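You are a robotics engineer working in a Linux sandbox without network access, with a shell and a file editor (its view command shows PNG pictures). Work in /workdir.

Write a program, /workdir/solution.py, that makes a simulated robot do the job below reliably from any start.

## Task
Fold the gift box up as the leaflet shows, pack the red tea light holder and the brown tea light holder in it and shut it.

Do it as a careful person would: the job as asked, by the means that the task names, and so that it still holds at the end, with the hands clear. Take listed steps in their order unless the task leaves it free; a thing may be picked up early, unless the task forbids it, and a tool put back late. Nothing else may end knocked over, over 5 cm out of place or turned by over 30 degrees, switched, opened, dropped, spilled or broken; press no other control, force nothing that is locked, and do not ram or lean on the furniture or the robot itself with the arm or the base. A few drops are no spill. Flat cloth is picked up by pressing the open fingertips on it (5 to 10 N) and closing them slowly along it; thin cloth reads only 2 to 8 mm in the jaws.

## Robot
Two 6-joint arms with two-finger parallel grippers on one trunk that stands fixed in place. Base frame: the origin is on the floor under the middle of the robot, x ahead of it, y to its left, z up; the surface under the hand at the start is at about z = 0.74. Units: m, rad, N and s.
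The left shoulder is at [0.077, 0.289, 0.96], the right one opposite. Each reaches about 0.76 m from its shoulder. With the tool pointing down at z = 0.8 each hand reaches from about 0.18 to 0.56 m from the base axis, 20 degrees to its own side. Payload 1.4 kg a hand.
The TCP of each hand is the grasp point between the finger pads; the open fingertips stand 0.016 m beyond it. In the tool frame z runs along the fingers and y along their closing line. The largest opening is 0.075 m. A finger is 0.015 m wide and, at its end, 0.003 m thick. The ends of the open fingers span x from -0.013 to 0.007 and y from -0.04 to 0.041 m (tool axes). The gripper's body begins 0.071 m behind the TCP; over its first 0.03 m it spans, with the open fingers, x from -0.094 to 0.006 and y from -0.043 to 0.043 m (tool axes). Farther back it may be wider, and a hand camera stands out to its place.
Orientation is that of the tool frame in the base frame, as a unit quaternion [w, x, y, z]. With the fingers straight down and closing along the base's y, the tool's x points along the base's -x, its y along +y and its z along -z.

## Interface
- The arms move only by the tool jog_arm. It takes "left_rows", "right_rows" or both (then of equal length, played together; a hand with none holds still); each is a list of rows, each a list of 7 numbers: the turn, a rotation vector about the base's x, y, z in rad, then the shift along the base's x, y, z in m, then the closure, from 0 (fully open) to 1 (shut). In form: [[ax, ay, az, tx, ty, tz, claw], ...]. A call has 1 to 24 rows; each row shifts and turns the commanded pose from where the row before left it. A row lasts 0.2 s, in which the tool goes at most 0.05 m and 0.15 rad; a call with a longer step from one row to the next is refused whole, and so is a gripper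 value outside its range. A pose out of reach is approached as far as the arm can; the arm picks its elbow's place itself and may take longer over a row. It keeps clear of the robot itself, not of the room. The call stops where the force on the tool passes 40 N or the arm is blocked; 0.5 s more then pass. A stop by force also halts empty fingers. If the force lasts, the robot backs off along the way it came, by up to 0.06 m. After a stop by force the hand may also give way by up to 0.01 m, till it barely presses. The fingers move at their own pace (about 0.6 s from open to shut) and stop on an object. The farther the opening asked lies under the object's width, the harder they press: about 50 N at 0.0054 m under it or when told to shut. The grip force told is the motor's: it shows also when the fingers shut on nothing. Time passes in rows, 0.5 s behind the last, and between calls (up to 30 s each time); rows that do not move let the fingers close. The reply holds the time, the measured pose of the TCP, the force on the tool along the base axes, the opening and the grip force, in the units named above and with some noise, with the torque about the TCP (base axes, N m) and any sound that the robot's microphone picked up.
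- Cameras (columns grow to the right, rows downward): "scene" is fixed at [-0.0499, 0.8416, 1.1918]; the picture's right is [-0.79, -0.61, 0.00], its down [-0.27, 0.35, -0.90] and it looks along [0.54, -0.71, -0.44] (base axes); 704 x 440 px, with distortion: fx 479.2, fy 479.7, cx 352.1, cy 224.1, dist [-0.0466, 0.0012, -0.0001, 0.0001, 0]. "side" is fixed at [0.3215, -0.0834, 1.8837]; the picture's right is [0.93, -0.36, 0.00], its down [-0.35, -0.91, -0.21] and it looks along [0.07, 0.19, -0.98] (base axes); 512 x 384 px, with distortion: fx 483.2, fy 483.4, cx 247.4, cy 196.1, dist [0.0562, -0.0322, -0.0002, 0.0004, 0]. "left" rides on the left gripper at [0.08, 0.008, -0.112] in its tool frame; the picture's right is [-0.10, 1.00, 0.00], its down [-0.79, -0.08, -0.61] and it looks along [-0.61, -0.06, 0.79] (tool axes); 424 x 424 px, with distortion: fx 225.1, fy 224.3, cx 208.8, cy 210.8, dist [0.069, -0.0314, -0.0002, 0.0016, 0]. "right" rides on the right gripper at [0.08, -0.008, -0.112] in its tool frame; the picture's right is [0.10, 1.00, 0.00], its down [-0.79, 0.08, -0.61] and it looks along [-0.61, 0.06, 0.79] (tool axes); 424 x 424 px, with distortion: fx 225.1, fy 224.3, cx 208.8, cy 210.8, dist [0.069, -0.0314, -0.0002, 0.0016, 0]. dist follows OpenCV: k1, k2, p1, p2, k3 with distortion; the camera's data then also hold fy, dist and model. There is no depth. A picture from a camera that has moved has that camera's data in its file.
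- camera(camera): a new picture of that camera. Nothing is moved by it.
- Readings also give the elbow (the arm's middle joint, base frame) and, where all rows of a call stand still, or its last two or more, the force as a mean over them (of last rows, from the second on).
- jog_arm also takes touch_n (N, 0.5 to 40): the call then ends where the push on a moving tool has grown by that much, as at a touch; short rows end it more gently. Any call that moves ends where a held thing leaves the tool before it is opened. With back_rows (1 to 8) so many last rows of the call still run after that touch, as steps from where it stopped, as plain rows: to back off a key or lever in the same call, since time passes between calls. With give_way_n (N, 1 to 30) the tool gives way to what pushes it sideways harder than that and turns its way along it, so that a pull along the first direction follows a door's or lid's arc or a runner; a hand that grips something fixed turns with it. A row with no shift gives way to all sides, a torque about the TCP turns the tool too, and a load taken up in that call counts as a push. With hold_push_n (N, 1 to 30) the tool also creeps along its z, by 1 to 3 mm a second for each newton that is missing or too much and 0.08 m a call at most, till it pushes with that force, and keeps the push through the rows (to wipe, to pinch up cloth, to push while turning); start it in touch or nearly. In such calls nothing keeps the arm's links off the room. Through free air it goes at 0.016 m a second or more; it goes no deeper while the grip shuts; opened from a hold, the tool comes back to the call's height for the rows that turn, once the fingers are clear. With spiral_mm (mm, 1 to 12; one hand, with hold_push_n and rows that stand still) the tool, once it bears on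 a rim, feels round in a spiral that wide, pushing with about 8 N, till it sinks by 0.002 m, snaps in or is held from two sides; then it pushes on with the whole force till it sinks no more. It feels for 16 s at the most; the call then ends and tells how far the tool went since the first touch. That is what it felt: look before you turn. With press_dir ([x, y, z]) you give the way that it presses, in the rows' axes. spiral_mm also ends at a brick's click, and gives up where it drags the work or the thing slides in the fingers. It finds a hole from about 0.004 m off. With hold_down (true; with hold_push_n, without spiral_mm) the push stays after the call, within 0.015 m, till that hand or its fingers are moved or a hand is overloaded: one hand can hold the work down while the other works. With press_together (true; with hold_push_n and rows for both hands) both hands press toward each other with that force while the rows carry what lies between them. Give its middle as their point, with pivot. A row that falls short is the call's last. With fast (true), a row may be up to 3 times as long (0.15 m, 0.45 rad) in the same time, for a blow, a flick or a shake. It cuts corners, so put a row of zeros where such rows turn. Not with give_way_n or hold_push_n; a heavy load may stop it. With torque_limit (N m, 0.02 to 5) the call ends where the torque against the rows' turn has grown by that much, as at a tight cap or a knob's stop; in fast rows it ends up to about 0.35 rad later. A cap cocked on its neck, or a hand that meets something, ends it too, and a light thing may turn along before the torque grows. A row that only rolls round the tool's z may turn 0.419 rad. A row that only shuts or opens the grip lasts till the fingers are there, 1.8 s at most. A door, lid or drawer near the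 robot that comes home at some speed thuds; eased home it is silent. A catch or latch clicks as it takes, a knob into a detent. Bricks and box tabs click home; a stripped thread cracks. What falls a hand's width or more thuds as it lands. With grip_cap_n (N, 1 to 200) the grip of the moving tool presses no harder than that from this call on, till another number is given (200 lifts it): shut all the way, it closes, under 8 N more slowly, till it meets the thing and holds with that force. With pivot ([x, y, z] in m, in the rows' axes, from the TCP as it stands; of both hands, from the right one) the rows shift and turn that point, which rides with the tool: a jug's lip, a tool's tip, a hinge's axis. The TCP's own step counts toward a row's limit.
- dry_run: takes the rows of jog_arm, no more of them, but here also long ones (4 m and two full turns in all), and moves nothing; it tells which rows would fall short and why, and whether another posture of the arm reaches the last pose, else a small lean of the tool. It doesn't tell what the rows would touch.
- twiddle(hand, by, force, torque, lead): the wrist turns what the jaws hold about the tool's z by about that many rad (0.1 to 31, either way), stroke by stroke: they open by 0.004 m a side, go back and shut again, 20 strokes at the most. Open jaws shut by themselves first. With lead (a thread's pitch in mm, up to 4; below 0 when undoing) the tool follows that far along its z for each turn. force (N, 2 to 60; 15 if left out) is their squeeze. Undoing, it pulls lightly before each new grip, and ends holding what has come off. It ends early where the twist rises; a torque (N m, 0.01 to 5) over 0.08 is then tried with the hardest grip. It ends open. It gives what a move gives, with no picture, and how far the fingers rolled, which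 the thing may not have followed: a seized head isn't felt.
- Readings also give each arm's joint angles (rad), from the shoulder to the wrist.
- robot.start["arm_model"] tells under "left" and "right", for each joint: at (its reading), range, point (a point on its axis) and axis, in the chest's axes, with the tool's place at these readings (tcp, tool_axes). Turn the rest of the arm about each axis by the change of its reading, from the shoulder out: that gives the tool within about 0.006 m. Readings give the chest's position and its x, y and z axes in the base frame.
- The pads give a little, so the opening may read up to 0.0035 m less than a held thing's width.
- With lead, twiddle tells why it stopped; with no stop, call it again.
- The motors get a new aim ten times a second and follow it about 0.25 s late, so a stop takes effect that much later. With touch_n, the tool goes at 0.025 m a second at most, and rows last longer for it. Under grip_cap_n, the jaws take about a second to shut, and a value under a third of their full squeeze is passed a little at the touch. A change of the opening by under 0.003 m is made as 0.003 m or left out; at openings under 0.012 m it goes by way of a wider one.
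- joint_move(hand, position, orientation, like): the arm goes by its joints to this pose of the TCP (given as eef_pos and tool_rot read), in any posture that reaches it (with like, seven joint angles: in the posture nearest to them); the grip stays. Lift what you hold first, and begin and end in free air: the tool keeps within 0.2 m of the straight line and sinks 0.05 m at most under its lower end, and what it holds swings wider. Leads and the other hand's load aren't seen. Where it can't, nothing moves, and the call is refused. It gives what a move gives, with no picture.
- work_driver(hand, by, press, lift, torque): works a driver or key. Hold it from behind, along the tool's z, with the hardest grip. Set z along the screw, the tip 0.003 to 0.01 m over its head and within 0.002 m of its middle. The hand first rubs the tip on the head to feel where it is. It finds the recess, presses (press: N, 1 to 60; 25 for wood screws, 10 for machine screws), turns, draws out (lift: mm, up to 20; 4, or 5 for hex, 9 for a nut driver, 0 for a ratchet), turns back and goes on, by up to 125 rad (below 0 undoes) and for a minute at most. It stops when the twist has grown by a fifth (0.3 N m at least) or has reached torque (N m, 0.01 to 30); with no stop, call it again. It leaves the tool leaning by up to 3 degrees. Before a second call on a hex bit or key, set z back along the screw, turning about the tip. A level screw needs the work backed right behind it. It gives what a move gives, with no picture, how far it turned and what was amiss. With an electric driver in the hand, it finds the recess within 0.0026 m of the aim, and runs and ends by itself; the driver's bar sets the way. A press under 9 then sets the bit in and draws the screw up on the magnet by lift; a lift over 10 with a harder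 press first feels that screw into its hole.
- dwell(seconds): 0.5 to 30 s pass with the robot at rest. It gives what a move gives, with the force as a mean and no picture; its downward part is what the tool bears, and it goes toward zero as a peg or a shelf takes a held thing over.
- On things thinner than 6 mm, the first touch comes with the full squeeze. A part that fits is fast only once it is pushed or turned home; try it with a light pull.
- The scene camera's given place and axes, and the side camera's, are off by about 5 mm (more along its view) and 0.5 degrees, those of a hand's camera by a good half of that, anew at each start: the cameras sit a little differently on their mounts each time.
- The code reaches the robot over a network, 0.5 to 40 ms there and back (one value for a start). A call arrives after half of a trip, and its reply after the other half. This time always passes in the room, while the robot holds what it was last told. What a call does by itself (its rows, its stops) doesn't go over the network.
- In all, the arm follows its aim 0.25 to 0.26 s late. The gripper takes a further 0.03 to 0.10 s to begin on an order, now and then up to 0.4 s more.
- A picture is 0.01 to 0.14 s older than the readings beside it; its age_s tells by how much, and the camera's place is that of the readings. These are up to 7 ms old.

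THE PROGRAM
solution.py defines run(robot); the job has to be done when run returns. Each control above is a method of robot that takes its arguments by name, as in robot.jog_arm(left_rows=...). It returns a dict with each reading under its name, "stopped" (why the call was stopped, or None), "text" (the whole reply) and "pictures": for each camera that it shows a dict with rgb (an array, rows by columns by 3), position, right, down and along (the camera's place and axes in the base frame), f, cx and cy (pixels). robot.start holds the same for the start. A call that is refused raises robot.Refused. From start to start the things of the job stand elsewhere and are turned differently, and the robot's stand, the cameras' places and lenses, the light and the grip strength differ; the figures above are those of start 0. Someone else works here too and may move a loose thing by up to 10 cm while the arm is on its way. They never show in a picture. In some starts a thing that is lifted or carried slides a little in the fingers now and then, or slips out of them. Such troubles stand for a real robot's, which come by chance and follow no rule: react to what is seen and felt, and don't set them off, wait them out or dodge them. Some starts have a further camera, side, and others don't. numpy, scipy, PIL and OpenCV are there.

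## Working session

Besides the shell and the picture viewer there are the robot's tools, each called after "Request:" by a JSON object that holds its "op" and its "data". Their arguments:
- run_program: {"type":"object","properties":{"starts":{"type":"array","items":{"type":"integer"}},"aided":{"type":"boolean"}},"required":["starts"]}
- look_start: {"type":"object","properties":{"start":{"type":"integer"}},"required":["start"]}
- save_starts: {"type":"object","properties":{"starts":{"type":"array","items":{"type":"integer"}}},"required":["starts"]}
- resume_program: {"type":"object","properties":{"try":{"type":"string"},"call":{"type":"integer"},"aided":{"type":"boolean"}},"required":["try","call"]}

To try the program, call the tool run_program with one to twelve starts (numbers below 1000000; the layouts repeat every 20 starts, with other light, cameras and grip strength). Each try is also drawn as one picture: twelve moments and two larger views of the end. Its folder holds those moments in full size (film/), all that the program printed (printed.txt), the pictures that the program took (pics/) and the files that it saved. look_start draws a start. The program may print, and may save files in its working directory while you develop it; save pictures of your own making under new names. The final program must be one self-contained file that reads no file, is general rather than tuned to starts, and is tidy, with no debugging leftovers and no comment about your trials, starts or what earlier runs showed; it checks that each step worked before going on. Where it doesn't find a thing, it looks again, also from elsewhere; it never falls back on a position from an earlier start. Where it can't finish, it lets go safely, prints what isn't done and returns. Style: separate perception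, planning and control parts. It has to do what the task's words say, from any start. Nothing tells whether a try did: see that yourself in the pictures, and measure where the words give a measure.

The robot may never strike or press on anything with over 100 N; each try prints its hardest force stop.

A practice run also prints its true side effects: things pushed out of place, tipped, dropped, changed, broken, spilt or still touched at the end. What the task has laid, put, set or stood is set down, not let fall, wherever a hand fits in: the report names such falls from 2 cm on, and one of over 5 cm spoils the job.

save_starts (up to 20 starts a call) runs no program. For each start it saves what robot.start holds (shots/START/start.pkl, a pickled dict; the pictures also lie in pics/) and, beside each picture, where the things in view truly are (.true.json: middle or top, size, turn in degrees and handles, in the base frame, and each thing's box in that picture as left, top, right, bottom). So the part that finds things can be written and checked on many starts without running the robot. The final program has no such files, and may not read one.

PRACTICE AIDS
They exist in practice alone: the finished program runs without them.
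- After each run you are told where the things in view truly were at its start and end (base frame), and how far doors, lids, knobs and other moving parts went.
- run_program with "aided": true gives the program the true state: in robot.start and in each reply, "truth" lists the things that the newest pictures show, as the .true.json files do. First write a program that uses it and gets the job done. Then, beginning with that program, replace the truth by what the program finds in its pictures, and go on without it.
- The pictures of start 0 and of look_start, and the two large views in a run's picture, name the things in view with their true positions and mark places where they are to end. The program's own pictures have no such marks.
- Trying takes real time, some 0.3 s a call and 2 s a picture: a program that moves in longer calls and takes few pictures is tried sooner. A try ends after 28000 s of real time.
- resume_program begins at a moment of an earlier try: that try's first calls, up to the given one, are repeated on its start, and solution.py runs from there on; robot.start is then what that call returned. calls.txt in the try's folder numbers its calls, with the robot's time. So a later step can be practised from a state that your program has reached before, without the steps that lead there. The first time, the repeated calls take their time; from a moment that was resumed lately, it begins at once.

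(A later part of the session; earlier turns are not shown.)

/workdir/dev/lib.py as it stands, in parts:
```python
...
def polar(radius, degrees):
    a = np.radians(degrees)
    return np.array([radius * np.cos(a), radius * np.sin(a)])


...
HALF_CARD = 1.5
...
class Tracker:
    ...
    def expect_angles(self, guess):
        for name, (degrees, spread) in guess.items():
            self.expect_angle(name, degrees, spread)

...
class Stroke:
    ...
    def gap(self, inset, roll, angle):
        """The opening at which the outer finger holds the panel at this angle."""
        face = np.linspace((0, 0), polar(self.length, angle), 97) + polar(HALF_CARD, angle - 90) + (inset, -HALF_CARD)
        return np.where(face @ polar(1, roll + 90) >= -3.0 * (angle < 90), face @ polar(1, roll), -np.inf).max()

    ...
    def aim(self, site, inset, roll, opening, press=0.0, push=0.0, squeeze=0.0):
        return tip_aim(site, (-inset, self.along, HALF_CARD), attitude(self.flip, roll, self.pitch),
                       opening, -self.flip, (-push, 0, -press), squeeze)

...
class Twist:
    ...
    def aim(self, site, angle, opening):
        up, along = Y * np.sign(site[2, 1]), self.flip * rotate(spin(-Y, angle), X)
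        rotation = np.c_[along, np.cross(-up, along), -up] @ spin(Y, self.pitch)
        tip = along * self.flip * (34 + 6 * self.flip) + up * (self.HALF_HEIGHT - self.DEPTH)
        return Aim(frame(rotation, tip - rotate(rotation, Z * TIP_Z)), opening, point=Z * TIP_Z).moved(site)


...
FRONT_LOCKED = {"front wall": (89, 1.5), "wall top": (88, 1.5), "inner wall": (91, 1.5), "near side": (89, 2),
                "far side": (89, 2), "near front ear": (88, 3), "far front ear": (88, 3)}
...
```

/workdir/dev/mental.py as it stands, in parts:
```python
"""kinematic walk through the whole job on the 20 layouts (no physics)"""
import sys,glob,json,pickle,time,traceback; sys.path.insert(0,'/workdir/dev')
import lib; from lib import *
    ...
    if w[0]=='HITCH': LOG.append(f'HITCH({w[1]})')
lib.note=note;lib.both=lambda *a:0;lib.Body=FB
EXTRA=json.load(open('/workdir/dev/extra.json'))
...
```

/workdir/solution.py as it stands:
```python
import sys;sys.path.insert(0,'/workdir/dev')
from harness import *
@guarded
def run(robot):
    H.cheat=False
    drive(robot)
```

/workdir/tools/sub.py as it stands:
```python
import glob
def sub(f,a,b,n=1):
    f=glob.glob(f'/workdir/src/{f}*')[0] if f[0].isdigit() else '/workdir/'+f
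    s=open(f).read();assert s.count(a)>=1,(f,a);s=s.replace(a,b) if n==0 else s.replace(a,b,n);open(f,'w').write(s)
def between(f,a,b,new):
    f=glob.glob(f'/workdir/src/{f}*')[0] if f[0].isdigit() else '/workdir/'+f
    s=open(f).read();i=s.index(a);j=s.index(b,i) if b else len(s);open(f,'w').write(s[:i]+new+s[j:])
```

```bash
cd /workdir && export OMP_NUM_THREADS=1 OPENBLAS_NUM_THREADS=1; PYTHONPATH=tools python3 - <<'EOF'
from sub import *
sub('dev/mental.py', "lib.note=note;", "Tracker.observe_either=lambda s,*a,**k:s.expect_angles(FRONT_LOCKED) or True\nlib.note=note;")
EOF
timeout 570 python3 dev/mental.py 0 4 7 8 1 2 2>&1 | cut -c1-400
```

```text
0 (45s) S:l1.0 S:l0.8 T:l0.8 l1.0 E:r0.8 E:[l>348,98,0] r0.8 E:l0.8 E:l0.8 R:r0.7 r0.2 W:l1.0 W:[l>330,98,-15] l1.0 P:l0.9 B:l0.3 H:<r1.0 p0 box> H:<r0.6 p-38 box> D:l1.0
4 (73s) S:l0.7 S:<r0.8 p0 [ 252. -420.]> <r0.4 p-38 [ 477. -195.]> [l>330,-1,30] l0.9 T:r0.8 r1.0 E:r0.8 E:[r>294,32,15] r0.8 E:[l>330,98,0] l0.8 E:l0.8 R:r0.6 r0.3 W:[l>240,197,-15] l0.9 W:[l>366,197,-0] l0.9 P:l0.9 B:[l>348,98,0] l0.5 H:<r1.0 p0 box> H:<r0.7 p-27 box> D:l0.9
7 (79s) S:l0.6 S:<r0.6 p27 [ 252. -420.]> <r0.5 p0 [ 402. -295.]> [l>348,-1,30] l0.9 T:r0.8 r1.0 E:r0.8 E:[r>294,32,15] r0.8 E:[l>330,98,0] l0.8 E:l0.8 R:r0.6 r0.3 W:[l>312,197,0] l0.9 W:[l>366,197,0] l0.9 P:l0.9 B:[l>348,98,0] l0.5 H:<r1.0 p0 box> H:<r0.7 p0 box> D:l0.9
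8 (102s) S:l0.2 l0.2 l0.2 [l>258,230,0] l0.6 S:<r0.8 p0 [ 252. -395.]> <r0.4 p0 [ 402. -245.]> [l>348,32,30] l0.9 T:r0.8 r1.0 E:r0.8 E:[l>294,65,15] r0.8 E:[l>330,98,0] l0.8 E:l0.8 R:[l>294,131,30] r0.8 [l>312,65,15] r0.4 W:[r>348,-1,15] l0.9 W:[l>366,230,0] l0.9 P:l0.9 B:[l>366,131,0] l0.4 H:<r0.8 p-14 box> H:<r0.5 p-27 box> D:l0.9
1 (89s) S:l0.6 S:[l>276,164,45] l0.4 l0.4 l0.4 l0.4 T:r0.7 l1.0 E:[l>294,131,30] r0.8 r0.8 E:[l>276,131,15] r0.8 E:[l>330,131,0] l0.8 E:l0.8 R:[l>312,65,15] r0.8 r0.4 W:[l>348,-1,15] l0.9 W:[l>366,164,0] l0.9 P:l0.8 B:[l>348,65,0] l0.4 H:<r0.7 p14 box> H:<r1.0 p0 box> D:l0.9
2 (67s) S:l0.9 S:[l>348,131,30] l1.0 T:l0.8 l1.0 E:r0.9 E:[l>330,32,30] r0.8 E:[l>384,98,0] l0.8 E:l0.5 R:r0.7 r0.3 W:[l>330,197,0] l1.0 W:[l>366,197,0] l1.0 P:[l>402,164,0] l0.9 B:[l>384,98,0] l0.4 H:<l1.0 p0 box> H:<r0.8 p-27 box> D:l1.0
```

```bash
cd /workdir && export OMP_NUM_THREADS=1 OPENBLAS_NUM_THREADS=1; cat tools/build.py; mkdir -p /tmp/old && cat src_102/*.py > /tmp/old/lib.py && sed "s#sys.path.insert(0,'/workdir/dev')#sys.path.insert(0,'/tmp/old')#" dev/mental.py > /tmp/old/mental.py && cd /tmp/old && timeout 570 python3 mental.py 0 4 8 1 2 2>&1 | cut -c1-400
```

```text
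"""build.py [final]: concatenates src/*.py -> dev/lib.py ; with 'final' also -> solution.py without the dev notes"""
import glob,sys,ast
s=''.join(open(f).read() for f in sorted(glob.glob('/workdir/src/*.py')))
open('/workdir/dev/lib.py','w').write(s)
if len(sys.argv)>1 and sys.argv[1]=='final':
    drop=set()
    for n in ast.walk(ast.parse(s)):
        if isinstance(n,ast.Expr) and isinstance(n.value,ast.Call) and getattr(n.value.func,'id','') in('note','both'):
            drop|=set(range(n.lineno-1,n.end_lineno))
    f=''.join(l for i,l in enumerate(s.splitlines(True)) if i not in drop).replace('except Halted as hitch:','except Halted:')
    ast.parse(f);open('/workdir/solution.py','w').write(f);print(len(f.splitlines()),'lines')
0 (61s) S:l1.0 S:l0.9 T:l0.8 l1.0 E:r0.8 E:[l>348,98,15] r0.8 E:[l>348,98,-0] l0.8 E:l0.8 R:r0.7 r0.2 W:l1.0 W:[l>402,131,0] l1.0 P:l0.9 B:[l>402,98,0] l0.4 H:<r0.9 p0 box> H:<r0.7 p-38 box> D:l1.0
4 (74s) S:l0.8 S:<r0.8 p0 [ 302. -420.]> <l0.4 p-46 [ 502. -195.]> [l>348,-1,30] l1.0 T:r0.8 r1.0 E:r0.8 E:[l>312,-1,15] r0.8 E:[l>330,98,0] l0.8 E:l0.8 R:r0.7 r0.3 W:[l>348,-1,15] l1.0 W:[l>366,197,0] l1.0 P:l0.9 B:[l>366,131,0] l0.4 H:<r0.9 p0 box> H:<l0.6 p-46 box> D:l0.9
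8 (98s) S:l0.3 l0.3 l0.3 [l>276,230,0] l0.6 S:<r0.8 p0 [ 277. -370.]> <r0.4 p27 [202. -95.]> [l>348,98,15] l0.9 T:r0.8 l1.0 E:[l>348,65,15] r0.8 E:[l>312,65,15] r0.8 E:[l>330,98,0] l0.8 E:l0.8 R:[l>294,131,30] r0.9 [l>312,65,15] r0.4 W:[l>348,-1,15] l1.0 W:[l>294,263,-15] l1.0 P:l0.6 B:[l>366,131,-0] l0.4 H:<r0.9 p0 box> H:<r0.4 p14 box> D:l0.9
1 (68s) S:l0.6 S:[l>276,164,45] l0.5 T:r0.8 l1.0 E:[l>294,131,30] r0.8 r0.8 E:[l>276,131,15] r0.8 E:[l>330,131,0] l0.8 E:l0.8 R:[l>312,65,15] r0.9 r0.4 W:[l>348,-1,15] l1.0 W:[l>366,164,0] l1.0 P:l0.9 B:[l>366,65,0] l0.4 H:<r0.7 p14 box> H:<r1.0 p0 box> D:l1.0
2 (89s) S:l1.0 S:[l>366,164,15] l1.0 T:l0.8 l1.0 E:[l>348,131,30] r0.9 E:[l>330,65,30] r0.8 E:[l>366,164,15] l0.8 E:l0.8 R:r0.6 [l>348,65,15] r0.4 W:l0.9 W:[l>366,32,0] l1.0 P:l0.9 B:l0.5 H:<r1.0 p0 box> H:<r1.0 p0 box> D:l1.0
```

```bash
cd /workdir && cat runs/101_start120/printed.txt | head; grep -h -B3 "an aim is out of reach" runs/099_*/out.txt runs/102_*/out.txt | grep -E "grip [0-9]" | cut -c1-150 | head
```

```text
solution.py:59: RuntimeWarning: invalid value encountered in matmul
  return (matrix @ np.asarray(v, float)[..., None])[..., 0]
solution.py:1017: RuntimeWarning: invalid value encountered in matmul
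  return Aim(motion @ self.pose, self.opening, rotate(motion[:3, :3], self.force), self.point)
The box is folded, packed and shut.
257 grip 39.5 68.3 | l [-47.1 -23.9   1.1] F[  2  -2 -20] f20 w68 g0 | RF-13 RB-13 R87 L60
```

```bash
cd /workdir && PYTHONPATH=tools python3 - <<'EOF'
from sub import *
between('50', '''            return [(roll, angle) for roll, angle in zip(rolls, angles) if self.gap(inset, roll, angle) > 12]
''', '''    def aim(self, site, inset, roll, opening, press=0.0''', '''        else:
            rolls = np.linspace(first, self.roll - 6 * (start < 8), 9)[1:]
            height = (polar(self.length, start) + (inset, -HALF_CARD)) @ polar(1, first + 90)
            lifts = height - np.array([inset, -HALF_CARD]) @ polar(1, rolls + 90)
            angles = np.minimum(rolls + np.degrees(np.arcsin(np.minimum(lifts / self.length, 1))), goal)
        return [(roll, angle) for roll, angle in zip(rolls, angles) if self.gap(inset, roll, angle) > 12]

''')
EOF
python3 tools/build.py final && grep -n "def course" -A16 solution.py && cp solution.py final_b.py
```

```text
2685 lines
1264:    def course(self, inset, start, goal):
1265-        """Pairs of the hand's roll and the panel's angle, from its start towards a goal."""
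1266-        first = self.first_roll(start)
1267-        if start > self.STEEP:
1268-            angles = np.linspace(start, goal, 2 + int((goal - start) / 8))[1:]
1269-            rolls = np.minimum(np.maximum(angles - 82, np.minimum((angles - start) / 3, 8)), self.roll)
1270-        else:
1271-            rolls = np.linspace(first, self.roll - 6 * (start < 8), 9)[1:]
1272-            height = (polar(self.length, start) + (inset, -HALF_CARD)) @ polar(1, first + 90)
1273-            lifts = height - np.array([inset, -HALF_CARD]) @ polar(1, rolls + 90)
1274-            angles = np.minimum(rolls + np.degrees(np.arcsin(np.minimum(lifts / self.length, 1))), goal)
1275-        return [(roll, angle) for roll, angle in zip(rolls, angles) if self.gap(inset, roll, angle) > 12]
1276-
1277-    def aim(self, site, inset, roll, opening, press=0.0, push=0.0, squeeze=0.0):
1278-        return tip_aim(site, (-inset, self.along, HALF_CARD), attitude(self.flip, roll, self.pitch),
1279-                       opening, -self.flip, (-push, 0, -press), squeeze)
1280-
```

Request:
{"op": "run_program", "data": {"starts": [130,131,132,133,134,135,136,137,138,139]}}

```text
start 130: the program ran to its end; ended at 2536 s after 915 calls; force stops 2, the hardest at 40 N; side effects: none; picture: runs/103_start130/film.png
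truly, at the start (base frame, m): gift box middle [0.28, 0.261, 0.741], turned 2.0 degrees; tea light holder middle [0.249, -0.044, 0.749], turned -63.0 degrees; gift box inside top [0.28, 0.263, 0.743], turned 2.0 degrees; tea light holder middle [0.464, -0.034, 0.749], turned 18.0 degrees; mill foot middle [0.405, -0.408, 0.827], turned -90.0 degrees; mill knob middle [0.355, -0.288, 0.75], turned -90.0 degrees; mill collar middle [0.255, -0.288, 0.748], turned -90.0 degrees; pepper mill leaflet middle [0.533, -0.408, 0.887], turned -90.0 degrees; gift box back wall middle [0.277, 0.367, 0.741], turned to -0.0 degrees (shut 90.0, open 0.0); mill head middle [0.335, -0.193, 0.759], turned -90.0 degrees; gift box right side middle [0.391, 0.264, 0.741], turned to 0.0 degrees (shut 90.0, open 0.0); gift box right back ear middle [0.388, 0.369, 0.741], turned to 0.0 degrees (shut 90.0, open 0.0); gift box left side middle [0.169, 0.258, 0.741], turned to 0.0 degrees (shut 90.0, open 0.0); gift box left back ear middle [0.167, 0.364, 0.741], turned to 0.0 degrees (shut 90.0, open 0.0); maple band middle [0.225, -0.193, 0.746], turned -90.0 degrees; gift box leaflet middle [0.532, 0.252, 0.887], turned -90.0 degrees
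truly, at the end (base frame, m): gift box middle [0.353, 0.094, 0.741], turned 1.0 degrees; tea light holder middle [0.317, 0.091, 0.752], turned -32.0 degrees; gift box inside top [0.353, 0.096, 0.743], turned 1.0 degrees; tea light holder middle [0.397, 0.096, 0.752], turned -38.0 degrees; pyramid post middle [0.29, 0.642, 0.8], turned -90.0 degrees; pyramid post middle [0.29, 0.702, 0.8], turned -90.0 degrees; turned tree middle [0.195, 0.677, 0.765], turned -90.0 degrees; mill barrel middle [0.39, -0.613, 0.775], turned -90.0 degrees; mill foot middle [0.405, -0.408, 0.827], turned -90.0 degrees; pyramid post middle [0.29, 0.762, 0.8], turned -90.0 degrees; turned tree middle [0.195, 0.737, 0.765], turned -90.0 degrees; top cross middle [0.392, 0.692, 0.745], turned -90.0 degrees; pepper mill leaflet middle [0.533, -0.408, 0.887], turned -90.0 degrees; mill knob middle [0.355, -0.288, 0.75], turned -90.0 degrees; turned tree middle [0.195, 0.797, 0.765], turned -90.0 degrees; pyramid post middle [0.29, 0.822, 0.8], turned -90.0 degrees
truly, parts that move: gift box back wall turns from 90 (shut) to 0 (open) degrees: -0 at the start, -1 to 90.5 on the way, 89 at the end; gift box right side turns from 90 (shut) to 0 (open) degrees: 0 at the start, 0 to 147 on the way, 89.3 at the end; gift box right back ear turns from 90 (shut) to 0 (open) degrees: 0 at the start, -26.4 to 147.8 on the way, 89.5 at the end; gift box left side turns from 90 (shut) to 0 (open) degrees: 0 at the start, 0 to 145.4 on the way, 89.3 at the end; gift box left back ear turns from 90 (shut) to 0 (open) degrees: 0 at the start, -26 to 147 on the way, 89.5 at the end; gift box front wall turns from 90 (shut) to 0 (open) degrees: -0 at the start, -0.2 to 90.9 on the way, 89.4 at the end; gift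 box lid turns from 90 (shut) to 0 (open) degrees: 0 at the start, -0.9 to 92.1 on the way, 92.1 at the end; gift box wall top turns from 90 (shut) to 0 (open) degrees: -0 at the start, -0 to 116.9 on the way, 91 at the end
The box is folded, packed and shut.

start 131: the program ran to its end; ended at 2067 s after 777 calls; force stops 1, the hardest at 40 N; side effects: none; picture: runs/103_start131/film.png
truly, at the start (base frame, m): gift box middle [0.389, 0.175, 0.741], turned 4.0 degrees; tea light holder middle [0.292, -0.126, 0.749], turned 93.0 degrees; gift box inside top [0.389, 0.177, 0.743], turned 4.0 degrees; tea light holder middle [0.441, -0.124, 0.749], turned 115.0 degrees; gift box back wall middle [0.382, 0.281, 0.741], turned to -0.0 degrees (shut 90.0, open 0.0); gift box left back ear middle [0.272, 0.273, 0.741], turned to 0.0 degrees (shut 90.0, open 0.0); gift box left side middle [0.279, 0.168, 0.741], turned to 0.0 degrees (shut 90.0, open 0.0); gift box inner wall middle [0.4, 0.016, 0.741], turned to 0.0 degrees (shut 90.0, open 0.0); gift box lid middle [0.375, 0.381, 0.741], turned to 0.0 degrees (shut 90.0, open 0.0); maple band middle [0.325, -0.243, 0.746], turned -90.0 degrees; gift box right back ear middle [0.492, 0.288, 0.741], turned to 0.0 degrees (shut 90.0, open 0.0); gift box wall top middle [0.398, 0.043, 0.741], turned to -0.0 degrees (shut 90.0, open 0.0); gift box left front ear middle [0.286, 0.06, 0.741], turned to -0.0 degrees (shut 90.0, open 0.0); gift box left lid wing middle [0.274, 0.377, 0.741], turned to 0.0 degrees (shut 90.0, open 0.0); gift box right side middle [0.5, 0.183, 0.741], turned to 0.0 degrees (shut 90.0, open 0.0); mill head middle [0.435, -0.243, 0.759], turned -90.0 degrees
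truly, at the end (base frame, m): gift box middle [0.411, 0.034, 0.741], turned 1.0 degrees; tea light holder middle [0.37, 0.041, 0.752], turned 19.0 degrees; gift box inside top [0.411, 0.036, 0.743], turned 1.0 degrees; tea light holder middle [0.439, 0.039, 0.752], turned -170.0 degrees; pyramid post middle [0.39, 0.592, 0.8], turned -90.0 degrees; turned tree middle [0.295, 0.627, 0.765], turned -90.0 degrees; pyramid post middle [0.39, 0.652, 0.8], turned -90.0 degrees; turned tree middle [0.295, 0.687, 0.765], turned -90.0 degrees; pyramid post middle [0.39, 0.712, 0.8], turned -90.0 degrees; mill collar middle [0.355, -0.338, 0.748], turned -90.0 degrees; turned tree middle [0.295, 0.747, 0.765], turned -90.0 degrees; pyramid post middle [0.39, 0.772, 0.8], turned -90.0 degrees; mill foot middle [0.505, -0.458, 0.827], turned -90.0 degrees; top cross middle [0.492, 0.642, 0.745], turned -90.0 degrees; mill barrel middle [0.49, -0.663, 0.775], turned -90.0 degrees; mill knob middle [0.455, -0.338, 0.75], turned -90.0 degrees
truly, parts that move: gift box back wall turns from 90 (shut) to 0 (open) degrees: -0 at the start, -0.7 to 90.5 on the way, 87.9 at the end; gift box left back ear turns from 90 (shut) to 0 (open) degrees: 0 at the start, -28 to 147.1 on the way, 89.4 at the end; gift box left side turns from 90 (shut) to 0 (open) degrees: 0 at the start, 0 to 146.7 on the way, 89.6 at the end; gift box inner wall turns from 90 (shut) to 0 (open) degrees: 0 at the start, 0 to 109.3 on the way, 86.4 at the end; gift box lid turns from 90 (shut) to 0 (open) degrees: 0 at the start, -0.6 to 94 on the way, 94 at the end; gift box right back ear turns from 90 (shut) to 0 (open) degrees: 0 at the start, -28 to 147.4 on the way, 89.4 at the end; gift box wall top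 turns from 90 (shut) to 0 (open) degrees: -0 at the start, -0.1 to 110.9 on the way, 92.7 at the end; gift box left front ear turns from 90 (shut) to 0 (open) degrees: -0 at the start, -28 to 139.7 on the way, 89.6 at the end
The box is folded, packed and shut.

start 132: the program ran to its end; ended at 2307 s after 846 calls; force stops 0; side effects: none; picture: runs/103_start132/film.png
truly, at the start (base frame, m): gift box middle [0.321, -0.036, 0.741], turned -5.0 degrees; tea light holder middle [0.281, -0.3, 0.749], turned -21.0 degrees; gift box inside top [0.321, -0.035, 0.743], turned -5.0 degrees; tea light holder middle [0.558, -0.246, 0.749], turned -75.0 degrees; gift box left side middle [0.211, -0.028, 0.741], turned to 0.0 degrees (shut 90.0, open 0.0); gift box back wall middle [0.329, 0.069, 0.741], turned to -0.0 degrees (shut 90.0, open 0.0); gift box left back ear middle [0.219, 0.077, 0.741], turned to 0.0 degrees (shut 90.0, open 0.0); gift box front wall middle [0.313, -0.142, 0.741], turned to -0.0 degrees (shut 90.0, open 0.0); gift box left front ear middle [0.202, -0.135, 0.741], turned to -0.0 degrees (shut 90.0, open 0.0); gift box wall top middle [0.31, -0.169, 0.741], turned to -0.0 degrees (shut 90.0, open 0.0); gift box right side middle [0.431, -0.045, 0.741], turned to 0.0 degrees (shut 90.0, open 0.0); gift box right back ear middle [0.439, 0.06, 0.741], turned to 0.0 degrees (shut 90.0, open 0.0); gift box inner wall middle [0.308, -0.196, 0.741], turned to 0.0 degrees (shut 90.0, open 0.0); gift box lid middle [0.337, 0.169, 0.741], turned to 0.0 degrees (shut 90.0, open 0.0); gift box left lid wing middle [0.238, 0.18, 0.741], turned to 0.0 degrees (shut 90.0, open 0.0); gift box right front ear middle [0.423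, -0.152, 0.741], turned to -0.0 degrees (shut 90.0, open 0.0)
truly, at the end (base frame, m): gift box middle [0.371, -0.041, 0.741], turned -1.0 degrees; tea light holder middle [0.332, -0.038, 0.752], turned -155.0 degrees; gift box inside top [0.371, -0.04, 0.743], turned -1.0 degrees; tea light holder middle [0.413, -0.039, 0.752], turned -104.0 degrees; pyramid post middle [0.34, 0.502, 0.8], turned -90.0 degrees; turned tree middle [0.245, 0.477, 0.765], turned -90.0 degrees; pyramid post middle [0.34, 0.442, 0.8], turned -90.0 degrees; mill collar middle [0.305, -0.488, 0.748], turned -90.0 degrees; maple band middle [0.275, -0.393, 0.746], turned -90.0 degrees; mill knob middle [0.405, -0.488, 0.75], turned -90.0 degrees; top cross middle [0.442, 0.492, 0.745], turned -90.0 degrees; mill head middle [0.385, -0.393, 0.759], turned -90.0 degrees; mill foot middle [0.455, -0.608, 0.827], turned -90.0 degrees; pepper mill leaflet middle [0.583, -0.608, 0.887], turned -90.0 degrees; mill barrel middle [0.44, -0.813, 0.775], turned -90.0 degrees
truly, parts that move: gift box left side turns from 90 (shut) to 0 (open) degrees: 0 at the start, 0 to 144.3 on the way, 89.5 at the end; gift box back wall turns from 90 (shut) to 0 (open) degrees: -0 at the start, -1 to 90.5 on the way, 89.9 at the end; gift box left back ear turns from 90 (shut) to 0 (open) degrees: 0 at the start, -23 to 147.2 on the way, 89.6 at the end; gift box front wall turns from 90 (shut) to 0 (open) degrees: -0 at the start, -0.2 to 90.7 on the way, 89.4 at the end; gift box left front ear turns from 90 (shut) to 0 (open) degrees: -0 at the start, -23.1 to 139.6 on the way, 89.6 at the end; gift box wall top turns from 90 (shut) to 0 (open) degrees: -0 at the start, -0 to 105.7 on the way, 90.2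 at the end; gift box right side turns from 90 (shut) to 0 (open) degrees: 0 at the start, 0 to 151.4 on the way, 89.9 at the end; gift box right back ear turns from 90 (shut) to 0 (open) degrees: 0 at the start, -47.7 to 147 on the way, 89.6 at the end
The box is folded, packed and shut.

start 133: the program ran to its end; ended at 2270 s after 898 calls; force stops 0; side effects: none; picture: runs/103_start133/film.png
truly, at the start (base frame, m): gift box middle [0.236, 0.131, 0.741], turned 2.0 degrees; tea light holder middle [0.283, -0.149, 0.749], turned -130.0 degrees; gift box inside top [0.236, 0.132, 0.743], turned 2.0 degrees; tea light holder middle [0.451, -0.105, 0.749], turned -72.0 degrees; gift box right side middle [0.346, 0.135, 0.741], turned to 0.0 degrees (shut 90.0, open 0.0); mill head middle [0.335, -0.243, 0.759], turned -90.0 degrees; gift box right front ear middle [0.35, 0.027, 0.741], turned to -0.0 degrees (shut 90.0, open 0.0); gift box leaflet middle [0.532, 0.202, 0.887], turned -90.0 degrees; gift box front wall middle [0.24, 0.025, 0.741], turned to -0.0 degrees (shut 90.0, open 0.0); gift box right back ear middle [0.342, 0.24, 0.741], turned to 0.0 degrees (shut 90.0, open 0.0); gift box inner wall middle [0.242, -0.029, 0.741], turned to 0.0 degrees (shut 90.0, open 0.0); maple band middle [0.225, -0.243, 0.746], turned -90.0 degrees; gift box wall top middle [0.241, -0.002, 0.741], turned to -0.0 degrees (shut 90.0, open 0.0); gift box back wall middle [0.232, 0.236, 0.741], turned to -0.0 degrees (shut 90.0, open 0.0); gift box left side middle [0.125, 0.127, 0.741], turned to -0.0 degrees (shut 90.0, open 0.0); mill knob middle [0.355, -0.338, 0.75], turned -90.0 degrees
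truly, at the end (base frame, m): gift box middle [0.359, 0.092, 0.741], turned 0.0 degrees; tea light holder middle [0.406, 0.109, 0.752], turned -40.0 degrees; gift box inside top [0.359, 0.094, 0.743], turned 0.0 degrees; tea light holder middle [0.325, 0.093, 0.752], turned 4.0 degrees; pyramid post middle [0.29, 0.592, 0.8], turned -90.0 degrees; pyramid post middle [0.29, 0.652, 0.8], turned -90.0 degrees; pyramid post middle [0.29, 0.712, 0.8], turned -90.0 degrees; mill foot middle [0.405, -0.458, 0.827], turned -90.0 degrees; top cross middle [0.392, 0.642, 0.745], turned -90.0 degrees; mill barrel middle [0.39, -0.663, 0.775], turned -90.0 degrees; mill collar middle [0.255, -0.338, 0.748], turned -90.0 degrees; mill knob middle [0.355, -0.338, 0.75], turned -90.0 degrees; pepper mill leaflet middle [0.533, -0.458, 0.887], turned -90.0 degrees; maple band middle [0.225, -0.243, 0.746], turned -90.0 degrees; mill head middle [0.335, -0.243, 0.759], turned -90.0 degrees; turntable spindle middle [0.4, 0.792, 0.812], turned -90.0 degrees
truly, parts that move: gift box right side turns from 90 (shut) to 0 (open) degrees: 0 at the start, 0 to 146 on the way, 89.4 at the end; gift box right front ear turns from 90 (shut) to 0 (open) degrees: -0 at the start, -27.2 to 138.9 on the way, 89.6 at the end; gift box front wall turns from 90 (shut) to 0 (open) degrees: -0 at the start, -0.2 to 91 on the way, 89.4 at the end; gift box right back ear turns from 90 (shut) to 0 (open) degrees: 0 at the start, -27.2 to 147.5 on the way, 89.4 at the end; gift box inner wall turns from 90 (shut) to 0 (open) degrees: 0 at the start, -0.1 to 108.2 on the way, 88.5 at the end; gift box wall top turns from 90 (shut) to 0 (open) degrees: -0 at the start, -0.1 to 117.5 on the way, 90.7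 at the end; gift box back wall turns from 90 (shut) to 0 (open) degrees: -0 at the start, -0.4 to 90.5 on the way, 88.1 at the end; gift box left side turns from 90 (shut) to 0 (open) degrees: -0 at the start, -0 to 143.6 on the way, 89.7 at the end
The box is folded, packed and shut.

start 134: the program ran to its end; ended at 2054 s after 857 calls; force stops 1, the hardest at 40 N; side effects: none; picture: runs/103_start134/film.png
truly, at the start (base frame, m): gift box middle [0.378, 0.092, 0.741], turned -14.0 degrees; tea light holder middle [0.598, -0.157, 0.749], turned -108.0 degrees; gift box inside top [0.378, 0.093, 0.743], turned -14.0 degrees; tea light holder middle [0.385, -0.173, 0.749], turned -91.0 degrees; gift box left side middle [0.27, 0.118, 0.741], turned to 0.0 degrees (shut 90.0, open 0.0); gift box inner wall middle [0.34, -0.064, 0.741], turned to 0.0 degrees (shut 90.0, open 0.0); gift box wall top middle [0.346, -0.038, 0.741], turned to -0.0 degrees (shut 90.0, open 0.0); gift box front wall middle [0.353, -0.011, 0.741], turned to -0.0 degrees (shut 90.0, open 0.0); gift box left front ear middle [0.245, 0.013, 0.741], turned to -0.0 degrees (shut 90.0, open 0.0); gift box left back ear middle [0.295, 0.22, 0.741], turned to 0.0 degrees (shut 90.0, open 0.0); gift box back wall middle [0.403, 0.195, 0.741], turned to -0.0 degrees (shut 90.0, open 0.0); maple band middle [0.325, -0.293, 0.746], turned -90.0 degrees; gift box right side middle [0.485, 0.066, 0.741], turned to 0.0 degrees (shut 90.0, open 0.0); gift box right front ear middle [0.46, -0.039, 0.741], turned to -0.0 degrees (shut 90.0, open 0.0); gift box right back ear middle [0.51, 0.168, 0.741], turned to 0.0 degrees (shut 90.0, open 0.0); mill head middle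 [0.435, -0.293, 0.759], turned -90.0 degrees
truly, at the end (base frame, m): gift box middle [0.394, 0.02, 0.741], turned -1.0 degrees; tea light holder middle [0.437, 0.02, 0.752], turned -149.0 degrees; gift box inside top [0.394, 0.022, 0.743], turned -1.0 degrees; turned tree middle [0.295, 0.577, 0.765], turned -90.0 degrees; pyramid post middle [0.39, 0.542, 0.8], turned -90.0 degrees; pyramid post middle [0.39, 0.602, 0.8], turned -90.0 degrees; pyramid post middle [0.39, 0.662, 0.8], turned -90.0 degrees; mill collar middle [0.355, -0.388, 0.748], turned -90.0 degrees; pyramid post middle [0.39, 0.722, 0.8], turned -90.0 degrees; top cross middle [0.492, 0.592, 0.745], turned -90.0 degrees; maple band middle [0.325, -0.293, 0.746], turned -90.0 degrees; mill knob middle [0.455, -0.388, 0.75], turned -90.0 degrees; mill foot middle [0.505, -0.508, 0.827], turned -90.0 degrees; mill head middle [0.435, -0.293, 0.759], turned -90.0 degrees; mill barrel middle [0.49, -0.713, 0.775], turned -90.0 degrees; pepper mill leaflet middle [0.633, -0.508, 0.887], turned -90.0 degrees
truly, parts that move: gift box left side turns from 90 (shut) to 0 (open) degrees: 0 at the start, 0 to 141.5 on the way, 89.5 at the end; gift box inner wall turns from 90 (shut) to 0 (open) degrees: 0 at the start, 0 to 109.9 on the way, 88 at the end; gift box wall top turns from 90 (shut) to 0 (open) degrees: -0 at the start, -0.1 to 112.8 on the way, 91.2 at the end; gift box front wall turns from 90 (shut) to 0 (open) degrees: -0 at the start, -0.1 to 91.3 on the way, 89.4 at the end; gift box left front ear turns from 90 (shut) to 0 (open) degrees: -0 at the start, -14.5 to 139.2 on the way, 89.6 at the end; gift box left back ear turns from 90 (shut) to 0 (open) degrees: 0 at the start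, -14.4 to 147.3 on the way, 89.6 at the end; gift box back wall turns from 90 (shut) to 0 (open) degrees: -0 at the start, -1.5 to 90.5 on the way, 89.8 at the end; gift box right side turns from 90 (shut) to 0 (open) degrees: 0 at the start, 0 to 145.1 on the way, 89.6 at the end
The box is folded, packed and shut.

start 135: the program ran to its end; ended at 2041 s after 812 calls; force stops 0; side effects: none; picture: runs/103_start135/film.png
truly, at the start (base frame, m): gift box middle [0.368, 0.016, 0.741], turned 3.0 degrees; tea light holder middle [0.296, -0.259, 0.749], turned -158.0 degrees; gift box inside top [0.368, 0.017, 0.743], turned 3.0 degrees; tea light holder middle [0.489, -0.215, 0.749], turned 74.0 degrees; gift box left side middle [0.257, 0.009, 0.741], turned to 0.0 degrees (shut 90.0, open 0.0); gift box left back ear middle [0.252, 0.114, 0.741], turned to 0.0 degrees (shut 90.0, open 0.0); mill head middle [0.435, -0.393, 0.759], turned -90.0 degrees; gift box left front ear middle [0.264, -0.098, 0.741], turned to -0.0 degrees (shut 90.0, open 0.0); gift box inner wall middle [0.377, -0.144, 0.741], turned to 0.0 degrees (shut 90.0, open 0.0); maple band middle [0.325, -0.393, 0.746], turned -90.0 degrees; gift box back wall middle [0.362, 0.121, 0.741], turned to -0.0 degrees (shut 90.0, open 0.0); gift box wall top middle [0.376, -0.117, 0.741], turned to -0.0 degrees (shut 90.0, open 0.0); gift box front wall middle [0.374, -0.09, 0.741], turned to -0.0 degrees (shut 90.0, open 0.0); gift box left lid wing middle [0.256, 0.219, 0.741], turned to 0.0 degrees (shut 90.0, open 0.0); gift box right front ear middle [0.484, -0.085, 0.741], turned to -0.0 degrees (shut 90.0, open 0.0); gift box right side middle [0.478, 0.022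, 0.741], turned to 0.0 degrees (shut 90.0, open 0.0)
truly, at the end (base frame, m): gift box middle [0.448, -0.029, 0.741], turned 13.0 degrees; tea light holder middle [0.41, -0.034, 0.752], turned -177.0 degrees; tea light holder middle [0.484, -0.017, 0.752], turned 161.0 degrees; turned tree middle [0.295, 0.477, 0.765], turned -90.0 degrees; mill collar middle [0.355, -0.488, 0.748], turned -90.0 degrees; pyramid post middle [0.39, 0.502, 0.8], turned -90.0 degrees; pyramid post middle [0.39, 0.562, 0.8], turned -90.0 degrees; pyramid post middle [0.39, 0.442, 0.8], turned -90.0 degrees; maple band middle [0.325, -0.393, 0.746], turned -90.0 degrees; pyramid post middle [0.39, 0.622, 0.8], turned -90.0 degrees; mill knob middle [0.455, -0.488, 0.75], turned -90.0 degrees; mill head middle [0.435, -0.393, 0.759], turned -90.0 degrees; mill foot middle [0.505, -0.608, 0.827], turned -90.0 degrees; top cross middle [0.492, 0.492, 0.745], turned -90.0 degrees; pepper mill leaflet middle [0.633, -0.608, 0.887], turned -90.0 degrees; mill barrel middle [0.49, -0.813, 0.775], turned -90.0 degrees
truly, parts that move: gift box left side turns from 90 (shut) to 0 (open) degrees: 0 at the start, 0 to 145.6 on the way, 89.5 at the end; gift box left back ear turns from 90 (shut) to 0 (open) degrees: 0 at the start, -26.5 to 146.5 on the way, 89.4 at the end; gift box left front ear turns from 90 (shut) to 0 (open) degrees: -0 at the start, -26.6 to 139.6 on the way, 89.6 at the end; gift box inner wall turns from 90 (shut) to 0 (open) degrees: 0 at the start, 0 to 109.6 on the way, 90.3 at the end; gift box back wall turns from 90 (shut) to 0 (open) degrees: -0 at the start, -1.4 to 90.5 on the way, 87.4 at the end; gift box wall top turns from 90 (shut) to 0 (open) degrees: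 -0 at the start, -0 to 104.3 on the way, 88.8 at the end; gift box front wall turns from 90 (shut) to 0 (open) degrees: -0 at the start, -0.2 to 91.1 on the way, 89.4 at the end; gift box left lid wing turns from 90 (shut) to 0 (open) degrees: 0 at the start, 0 to 159.1 on the way, 91.5 at the end
The box is folded, packed and shut.

start 136: the program ran to its end; ended at 2219 s after 869 calls; force stops 0; side effects: none; picture: runs/103_start136/film.png
truly, at the start (base frame, m): gift box middle [0.411, -0.018, 0.741], turned 19.0 degrees; tea light holder middle [0.388, -0.309, 0.749], turned 144.0 degrees; gift box inside top [0.41, -0.017, 0.743], turned 19.0 degrees; tea light holder middle [0.286, -0.263, 0.749], turned 14.0 degrees; pyramid post middle [0.39, 0.442, 0.8], turned -90.0 degrees; turned tree middle [0.295, 0.477, 0.765], turned -90.0 degrees; pyramid post middle [0.39, 0.502, 0.8], turned -90.0 degrees; gift box lid flap middle [0.314, 0.268, 0.741], turned to 0.0 degrees (shut 90.0, open 0.0); maple band middle [0.325, -0.393, 0.746], turned -90.0 degrees; turned tree middle [0.295, 0.537, 0.765], turned -90.0 degrees; pyramid post middle [0.39, 0.562, 0.8], turned -90.0 degrees; mill head middle [0.435, -0.393, 0.759], turned -90.0 degrees; mill collar middle [0.355, -0.488, 0.748], turned -90.0 degrees; gift box lid middle [0.345, 0.177, 0.741], turned to 0.0 degrees (shut 90.0, open 0.0); gift box left front ear middle [0.341, -0.155, 0.741], turned to -0.0 degrees (shut 90.0, open 0.0); gift box right lid wing middle [0.439, 0.212, 0.741], turned to 0.0 degrees (shut 90.0, open 0.0)
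truly, at the end (base frame, m): gift box middle [0.418, -0.052, 0.741], turned 11.0 degrees; tea light holder middle [0.385, -0.06, 0.752], turned 37.0 degrees; gift box inside top [0.418, -0.05, 0.743], turned 11.0 degrees; tea light holder middle [0.456, -0.04, 0.752], turned 115.0 degrees; turned tree middle [0.295, 0.477, 0.765], turned -90.0 degrees; pyramid post middle [0.39, 0.502, 0.8], turned -90.0 degrees; pyramid post middle [0.39, 0.562, 0.8], turned -90.0 degrees; pyramid post middle [0.39, 0.442, 0.8], turned -90.0 degrees; mill collar middle [0.355, -0.488, 0.748], turned -90.0 degrees; maple band middle [0.325, -0.393, 0.746], turned -90.0 degrees; top cross middle [0.492, 0.492, 0.745], turned -90.0 degrees; mill knob middle [0.455, -0.488, 0.75], turned -90.0 degrees; mill head middle [0.435, -0.393, 0.759], turned -90.0 degrees; turntable spindle middle [0.5, 0.642, 0.812], turned -90.0 degrees; mill foot middle [0.505, -0.608, 0.827], turned -90.0 degrees; pepper mill leaflet middle [0.633, -0.608, 0.887], turned -90.0 degrees
truly, parts that move: gift box lid flap turns from 90 (shut) to 0 (open) degrees: 0 at the start, 0 to 117 on the way, 86 at the end; gift box lid turns from 90 (shut) to 0 (open) degrees: 0 at the start, -0.8 to 93.9 on the way, 93.9 at the end; gift box left front ear turns from 90 (shut) to 0 (open) degrees: -0 at the start, -26.9 to 138.9 on the way, 89.6 at the end; gift box right lid wing turns from 90 (shut) to 0 (open) degrees: 0 at the start, 0 to 163.2 on the way, 97.6 at the end; gift box left side turns from 90 (shut) to 0 (open) degrees: 0 at the start, 0 to 145.7 on the way, 89.5 at the end; gift box left lid wing turns from 90 (shut) to 0 (open) degrees: 0 at the start, 0 to 157.9 on the way, 94.5 at the end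; gift box left back ear turns from 90 (shut) to 0 (open) degrees: 0 at the start, -26.9 to 147.3 on the way, 89.5 at the end; gift box back wall turns from 90 (shut) to 0 (open) degrees: -0 at the start, -2.1 to 90.5 on the way, 88.4 at the end
The box is folded, packed and shut.

start 137: the program ran to its end; ended at 2199 s after 849 calls; force stops 1, the hardest at 40 N; side effects: none; picture: runs/103_start137/film.png
truly, at the start (base frame, m): gift box middle [0.377, -0.007, 0.741], turned 18.0 degrees; tea light holder middle [0.337, -0.318, 0.749], turned 89.0 degrees; gift box inside top [0.377, -0.005, 0.743], turned 18.0 degrees; tea light holder middle [0.532, -0.251, 0.749], turned -24.0 degrees; gift box left back ear middle [0.24, 0.06, 0.741], turned to 0.0 degrees (shut 90.0, open 0.0); gift box back wall middle [0.345, 0.094, 0.741], turned to -0.0 degrees (shut 90.0, open 0.0); gift box left side middle [0.272, -0.041, 0.741], turned to 0.0 degrees (shut 90.0, open 0.0); gift box left lid wing middle [0.218, 0.162, 0.741], turned to 0.0 degrees (shut 90.0, open 0.0); gift box lid middle [0.314, 0.19, 0.741], turned to -0.0 degrees (shut 90.0, open 0.0); gift box right back ear middle [0.45, 0.127, 0.741], turned to 0.0 degrees (shut 90.0, open 0.0); gift box left front ear middle [0.305, -0.143, 0.741], turned to -0.0 degrees (shut 90.0, open 0.0); gift box right lid wing middle [0.409, 0.223, 0.741], turned to 0.0 degrees (shut 90.0, open 0.0); gift box right side middle [0.483, 0.027, 0.741], turned to 0.0 degrees (shut 90.0, open 0.0); maple band middle [0.325, -0.393, 0.746], turned -90.0 degrees; gift box front wall middle [0.41, -0.108, 0.741], turned to -0.0 degrees (shut 90.0, open 0.0); gift box lid flap middle [0.285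, 0.281, 0.741], turned to 0.0 degrees (shut 90.0, open 0.0)
truly, at the end (base frame, m): gift box middle [0.427, -0.043, 0.741], turned 4.0 degrees; tea light holder middle [0.386, -0.041, 0.752], turned -24.0 degrees; gift box inside top [0.426, -0.041, 0.743], turned 4.0 degrees; tea light holder middle [0.467, -0.035, 0.752], turned 12.0 degrees; turned tree middle [0.295, 0.477, 0.765], turned -90.0 degrees; pyramid post middle [0.39, 0.502, 0.8], turned -90.0 degrees; pyramid post middle [0.39, 0.562, 0.8], turned -90.0 degrees; mill collar middle [0.355, -0.488, 0.748], turned -90.0 degrees; pyramid post middle [0.39, 0.442, 0.8], turned -90.0 degrees; maple band middle [0.325, -0.393, 0.746], turned -90.0 degrees; mill knob middle [0.455, -0.488, 0.75], turned -90.0 degrees; mill head middle [0.435, -0.393, 0.759], turned -90.0 degrees; top cross middle [0.492, 0.492, 0.745], turned -90.0 degrees; mill foot middle [0.505, -0.608, 0.827], turned -90.0 degrees; turntable spindle middle [0.5, 0.642, 0.812], turned -90.0 degrees; pepper mill leaflet middle [0.633, -0.608, 0.887], turned -90.0 degrees
truly, parts that move: gift box left back ear turns from 90 (shut) to 0 (open) degrees: 0 at the start, -25.3 to 146.7 on the way, 87.7 at the end; gift box back wall turns from 90 (shut) to 0 (open) degrees: -0 at the start, -0.7 to 90.6 on the way, 38.1 at the end; gift box left side turns from 90 (shut) to 0 (open) degrees: 0 at the start, 0 to 145.2 on the way, 90 at the end; gift box left lid wing turns from 90 (shut) to 0 (open) degrees: 0 at the start, 0 to 157.5 on the way, 91.3 at the end; gift box lid turns from 90 (shut) to 0 (open) degrees: -0 at the start, -0.8 to 90.2 on the way, 39.8 at the end; gift box right back ear turns from 90 (shut) to 0 (open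) degrees: 0 at the start, -26.3 to 147.3 on the way, 88 at the end; gift box left front ear turns from 90 (shut) to 0 (open) degrees: -0 at the start, -25.4 to 139 on the way, 89.6 at the end; gift box right lid wing turns from 90 (shut) to 0 (open) degrees: 0 at the start, 0 to 159.1 on the way, 91.7 at the end
The box is folded, packed and shut.

start 138: the program ran to its end; ended at 1928 s after 766 calls; force stops 1, the hardest at 40 N; side effects: none; picture: runs/103_start138/film.png
truly, at the start (base frame, m): gift box middle [0.334, 0.097, 0.741], turned 33.0 degrees; tea light holder middle [0.339, -0.146, 0.749], turned -133.0 degrees; gift box inside top [0.334, 0.098, 0.743], turned 33.0 degrees; tea light holder middle [0.245, -0.201, 0.749], turned -9.0 degrees; gift box left side middle [0.241, 0.037, 0.741], turned to 0.0 degrees (shut 90.0, open 0.0); gift box left back ear middle [0.185, 0.126, 0.741], turned to 0.0 degrees (shut 90.0, open 0.0); mill head middle [0.385, -0.343, 0.759], turned -90.0 degrees; gift box back wall middle [0.278, 0.186, 0.741], turned to -0.0 degrees (shut 90.0, open 0.0); gift box left front ear middle [0.299, -0.053, 0.741], turned to -0.0 degrees (shut 90.0, open 0.0); maple band middle [0.275, -0.343, 0.746], turned -90.0 degrees; gift box front wall middle [0.391, 0.007, 0.741], turned to -0.0 degrees (shut 90.0, open 0.0); gift box wall top middle [0.406, -0.016, 0.741], turned to -0.0 degrees (shut 90.0, open 0.0); gift box inner wall middle [0.421, -0.038, 0.741], turned to -0.0 degrees (shut 90.0, open 0.0); gift box left lid wing middle [0.137, 0.219, 0.741], turned to 0.0 degrees (shut 90.0, open 0.0); gift box right side middle [0.428, 0.156, 0.741], turned to 0.0 degrees (shut 90.0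, open 0.0); gift box lid middle [0.224, 0.271, 0.741], turned to -0.0 degrees (shut 90.0, open 0.0)
truly, at the end (base frame, m): gift box middle [0.388, 0.002, 0.741], turned 0.0 degrees; tea light holder middle [0.348, 0.003, 0.752], turned -149.0 degrees; gift box inside top [0.388, 0.004, 0.743], turned 0.0 degrees; tea light holder middle [0.42, 0.004, 0.752], turned 79.0 degrees; turned tree middle [0.245, 0.527, 0.765], turned -90.0 degrees; pyramid post middle [0.34, 0.552, 0.8], turned -90.0 degrees; pyramid post middle [0.34, 0.492, 0.8], turned -90.0 degrees; turned tree middle [0.245, 0.587, 0.765], turned -90.0 degrees; pyramid post middle [0.34, 0.612, 0.8], turned -90.0 degrees; turned tree middle [0.245, 0.647, 0.765], turned -90.0 degrees; mill collar middle [0.305, -0.438, 0.748], turned -90.0 degrees; pyramid post middle [0.34, 0.672, 0.8], turned -90.0 degrees; mill knob middle [0.405, -0.438, 0.75], turned -90.0 degrees; maple band middle [0.275, -0.343, 0.746], turned -90.0 degrees; mill foot middle [0.455, -0.558, 0.827], turned -90.0 degrees; top cross middle [0.442, 0.542, 0.745], turned -90.0 degrees
truly, parts that move: gift box left side turns from 90 (shut) to 0 (open) degrees: 0 at the start, 0 to 143.8 on the way, 89.3 at the end; gift box left back ear turns from 90 (shut) to 0 (open) degrees: 0 at the start, -21.6 to 146.8 on the way, 89.4 at the end; gift box back wall turns from 90 (shut) to 0 (open) degrees: -0 at the start, -1 to 90.5 on the way, 87.5 at the end; gift box left front ear turns from 90 (shut) to 0 (open) degrees: -0 at the start, -21.7 to 138.7 on the way, 89.6 at the end; gift box front wall turns from 90 (shut) to 0 (open) degrees: -0 at the start, -0.1 to 91 on the way, 89.4 at the end; gift box wall top turns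 from 90 (shut) to 0 (open) degrees: -0 at the start, -0.1 to 105.2 on the way, 91.5 at the end; gift box inner wall turns from 90 (shut) to 0 (open) degrees: -0 at the start, -0 to 109.3 on the way, 87.7 at the end; gift box left lid wing turns from 90 (shut) to 0 (open) degrees: 0 at the start, 0 to 159.1 on the way, 91.5 at the end
The box is folded, packed and shut.

start 139: the program ran to its end; ended at 2231 s after 805 calls; force stops 0; side effects: none; picture: runs/103_start139/film.png
truly, at the start (base frame, m): gift box middle [0.346, 0.027, 0.741], turned 5.0 degrees; tea light holder middle [0.383, -0.224, 0.749], turned 58.0 degrees; gift box inside top [0.346, 0.028, 0.743], turned 5.0 degrees; tea light holder middle [0.497, -0.266, 0.749], turned 178.0 degrees; gift box left side middle [0.236, 0.018, 0.741], turned to 0.0 degrees (shut 90.0, open 0.0); gift box left back ear middle [0.228, 0.122, 0.741], turned to 0.0 degrees (shut 90.0, open 0.0); maple band middle [0.275, -0.343, 0.746], turned -90.0 degrees; mill head middle [0.385, -0.343, 0.759], turned -90.0 degrees; gift box back wall middle [0.338, 0.132, 0.741], turned to -0.0 degrees (shut 90.0, open 0.0); gift box left front ear middle [0.245, -0.089, 0.741], turned to -0.0 degrees (shut 90.0, open 0.0); gift box front wall middle [0.355, -0.079, 0.741], turned to -0.0 degrees (shut 90.0, open 0.0); gift box wall top middle [0.357, -0.106, 0.741], turned to -0.0 degrees (shut 90.0, open 0.0); gift box inner wall middle [0.359, -0.133, 0.741], turned to 0.0 degrees (shut 90.0, open 0.0); mill collar middle [0.305, -0.438, 0.748], turned -90.0 degrees; gift box right side middle [0.456, 0.036, 0.741], turned to 0.0 degrees (shut 90.0, open 0.0); gift box left lid wing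 middle [0.229, 0.227, 0.741], turned to 0.0 degrees (shut 90.0, open 0.0)
truly, at the end (base frame, m): gift box middle [0.331, -0.03, 0.741], turned -11.0 degrees; tea light holder middle [0.367, -0.034, 0.752], turned 132.0 degrees; gift box inside top [0.331, -0.028, 0.743], turned -11.0 degrees; tea light holder middle [0.292, -0.018, 0.752], turned 42.0 degrees; turned tree middle [0.245, 0.527, 0.765], turned -90.0 degrees; turned tree middle [0.245, 0.587, 0.765], turned -90.0 degrees; pyramid post middle [0.34, 0.552, 0.8], turned -90.0 degrees; pyramid post middle [0.34, 0.492, 0.8], turned -90.0 degrees; pyramid post middle [0.34, 0.612, 0.8], turned -90.0 degrees; turned tree middle [0.245, 0.647, 0.765], turned -90.0 degrees; mill collar middle [0.305, -0.438, 0.748], turned -90.0 degrees; pyramid post middle [0.34, 0.672, 0.8], turned -90.0 degrees; mill knob middle [0.405, -0.438, 0.75], turned -90.0 degrees; mill foot middle [0.455, -0.558, 0.827], turned -90.0 degrees; maple band middle [0.275, -0.343, 0.746], turned -90.0 degrees; mill head middle [0.385, -0.343, 0.759], turned -90.0 degrees
truly, parts that move: gift box left side turns from 90 (shut) to 0 (open) degrees: 0 at the start, 0 to 149.8 on the way, 90.1 at the end; gift box left back ear turns from 90 (shut) to 0 (open) degrees: 0 at the start, -41.5 to 147.5 on the way, 89.8 at the end; gift box back wall turns from 90 (shut) to 0 (open) degrees: -0 at the start, -0.6 to 90.5 on the way, 90.3 at the end; gift box left front ear turns from 90 (shut) to 0 (open) degrees: -0 at the start, -41.6 to 139.8 on the way, 89.6 at the end; gift box front wall turns from 90 (shut) to 0 (open) degrees: -0 at the start, -0.1 to 90.7 on the way, 89.4 at the end; gift box wall top turns from 90 (shut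) to 0 (open) degrees: -0 at the start, -0 to 114.1 on the way, 87 at the end; gift box inner wall turns from 90 (shut) to 0 (open) degrees: 0 at the start, 0 to 109.1 on the way, 92.1 at the end; gift box right side turns from 90 (shut) to 0 (open) degrees: 0 at the start, 0 to 146.7 on the way, 89.2 at the end
The box is folded, packed and shut.
```

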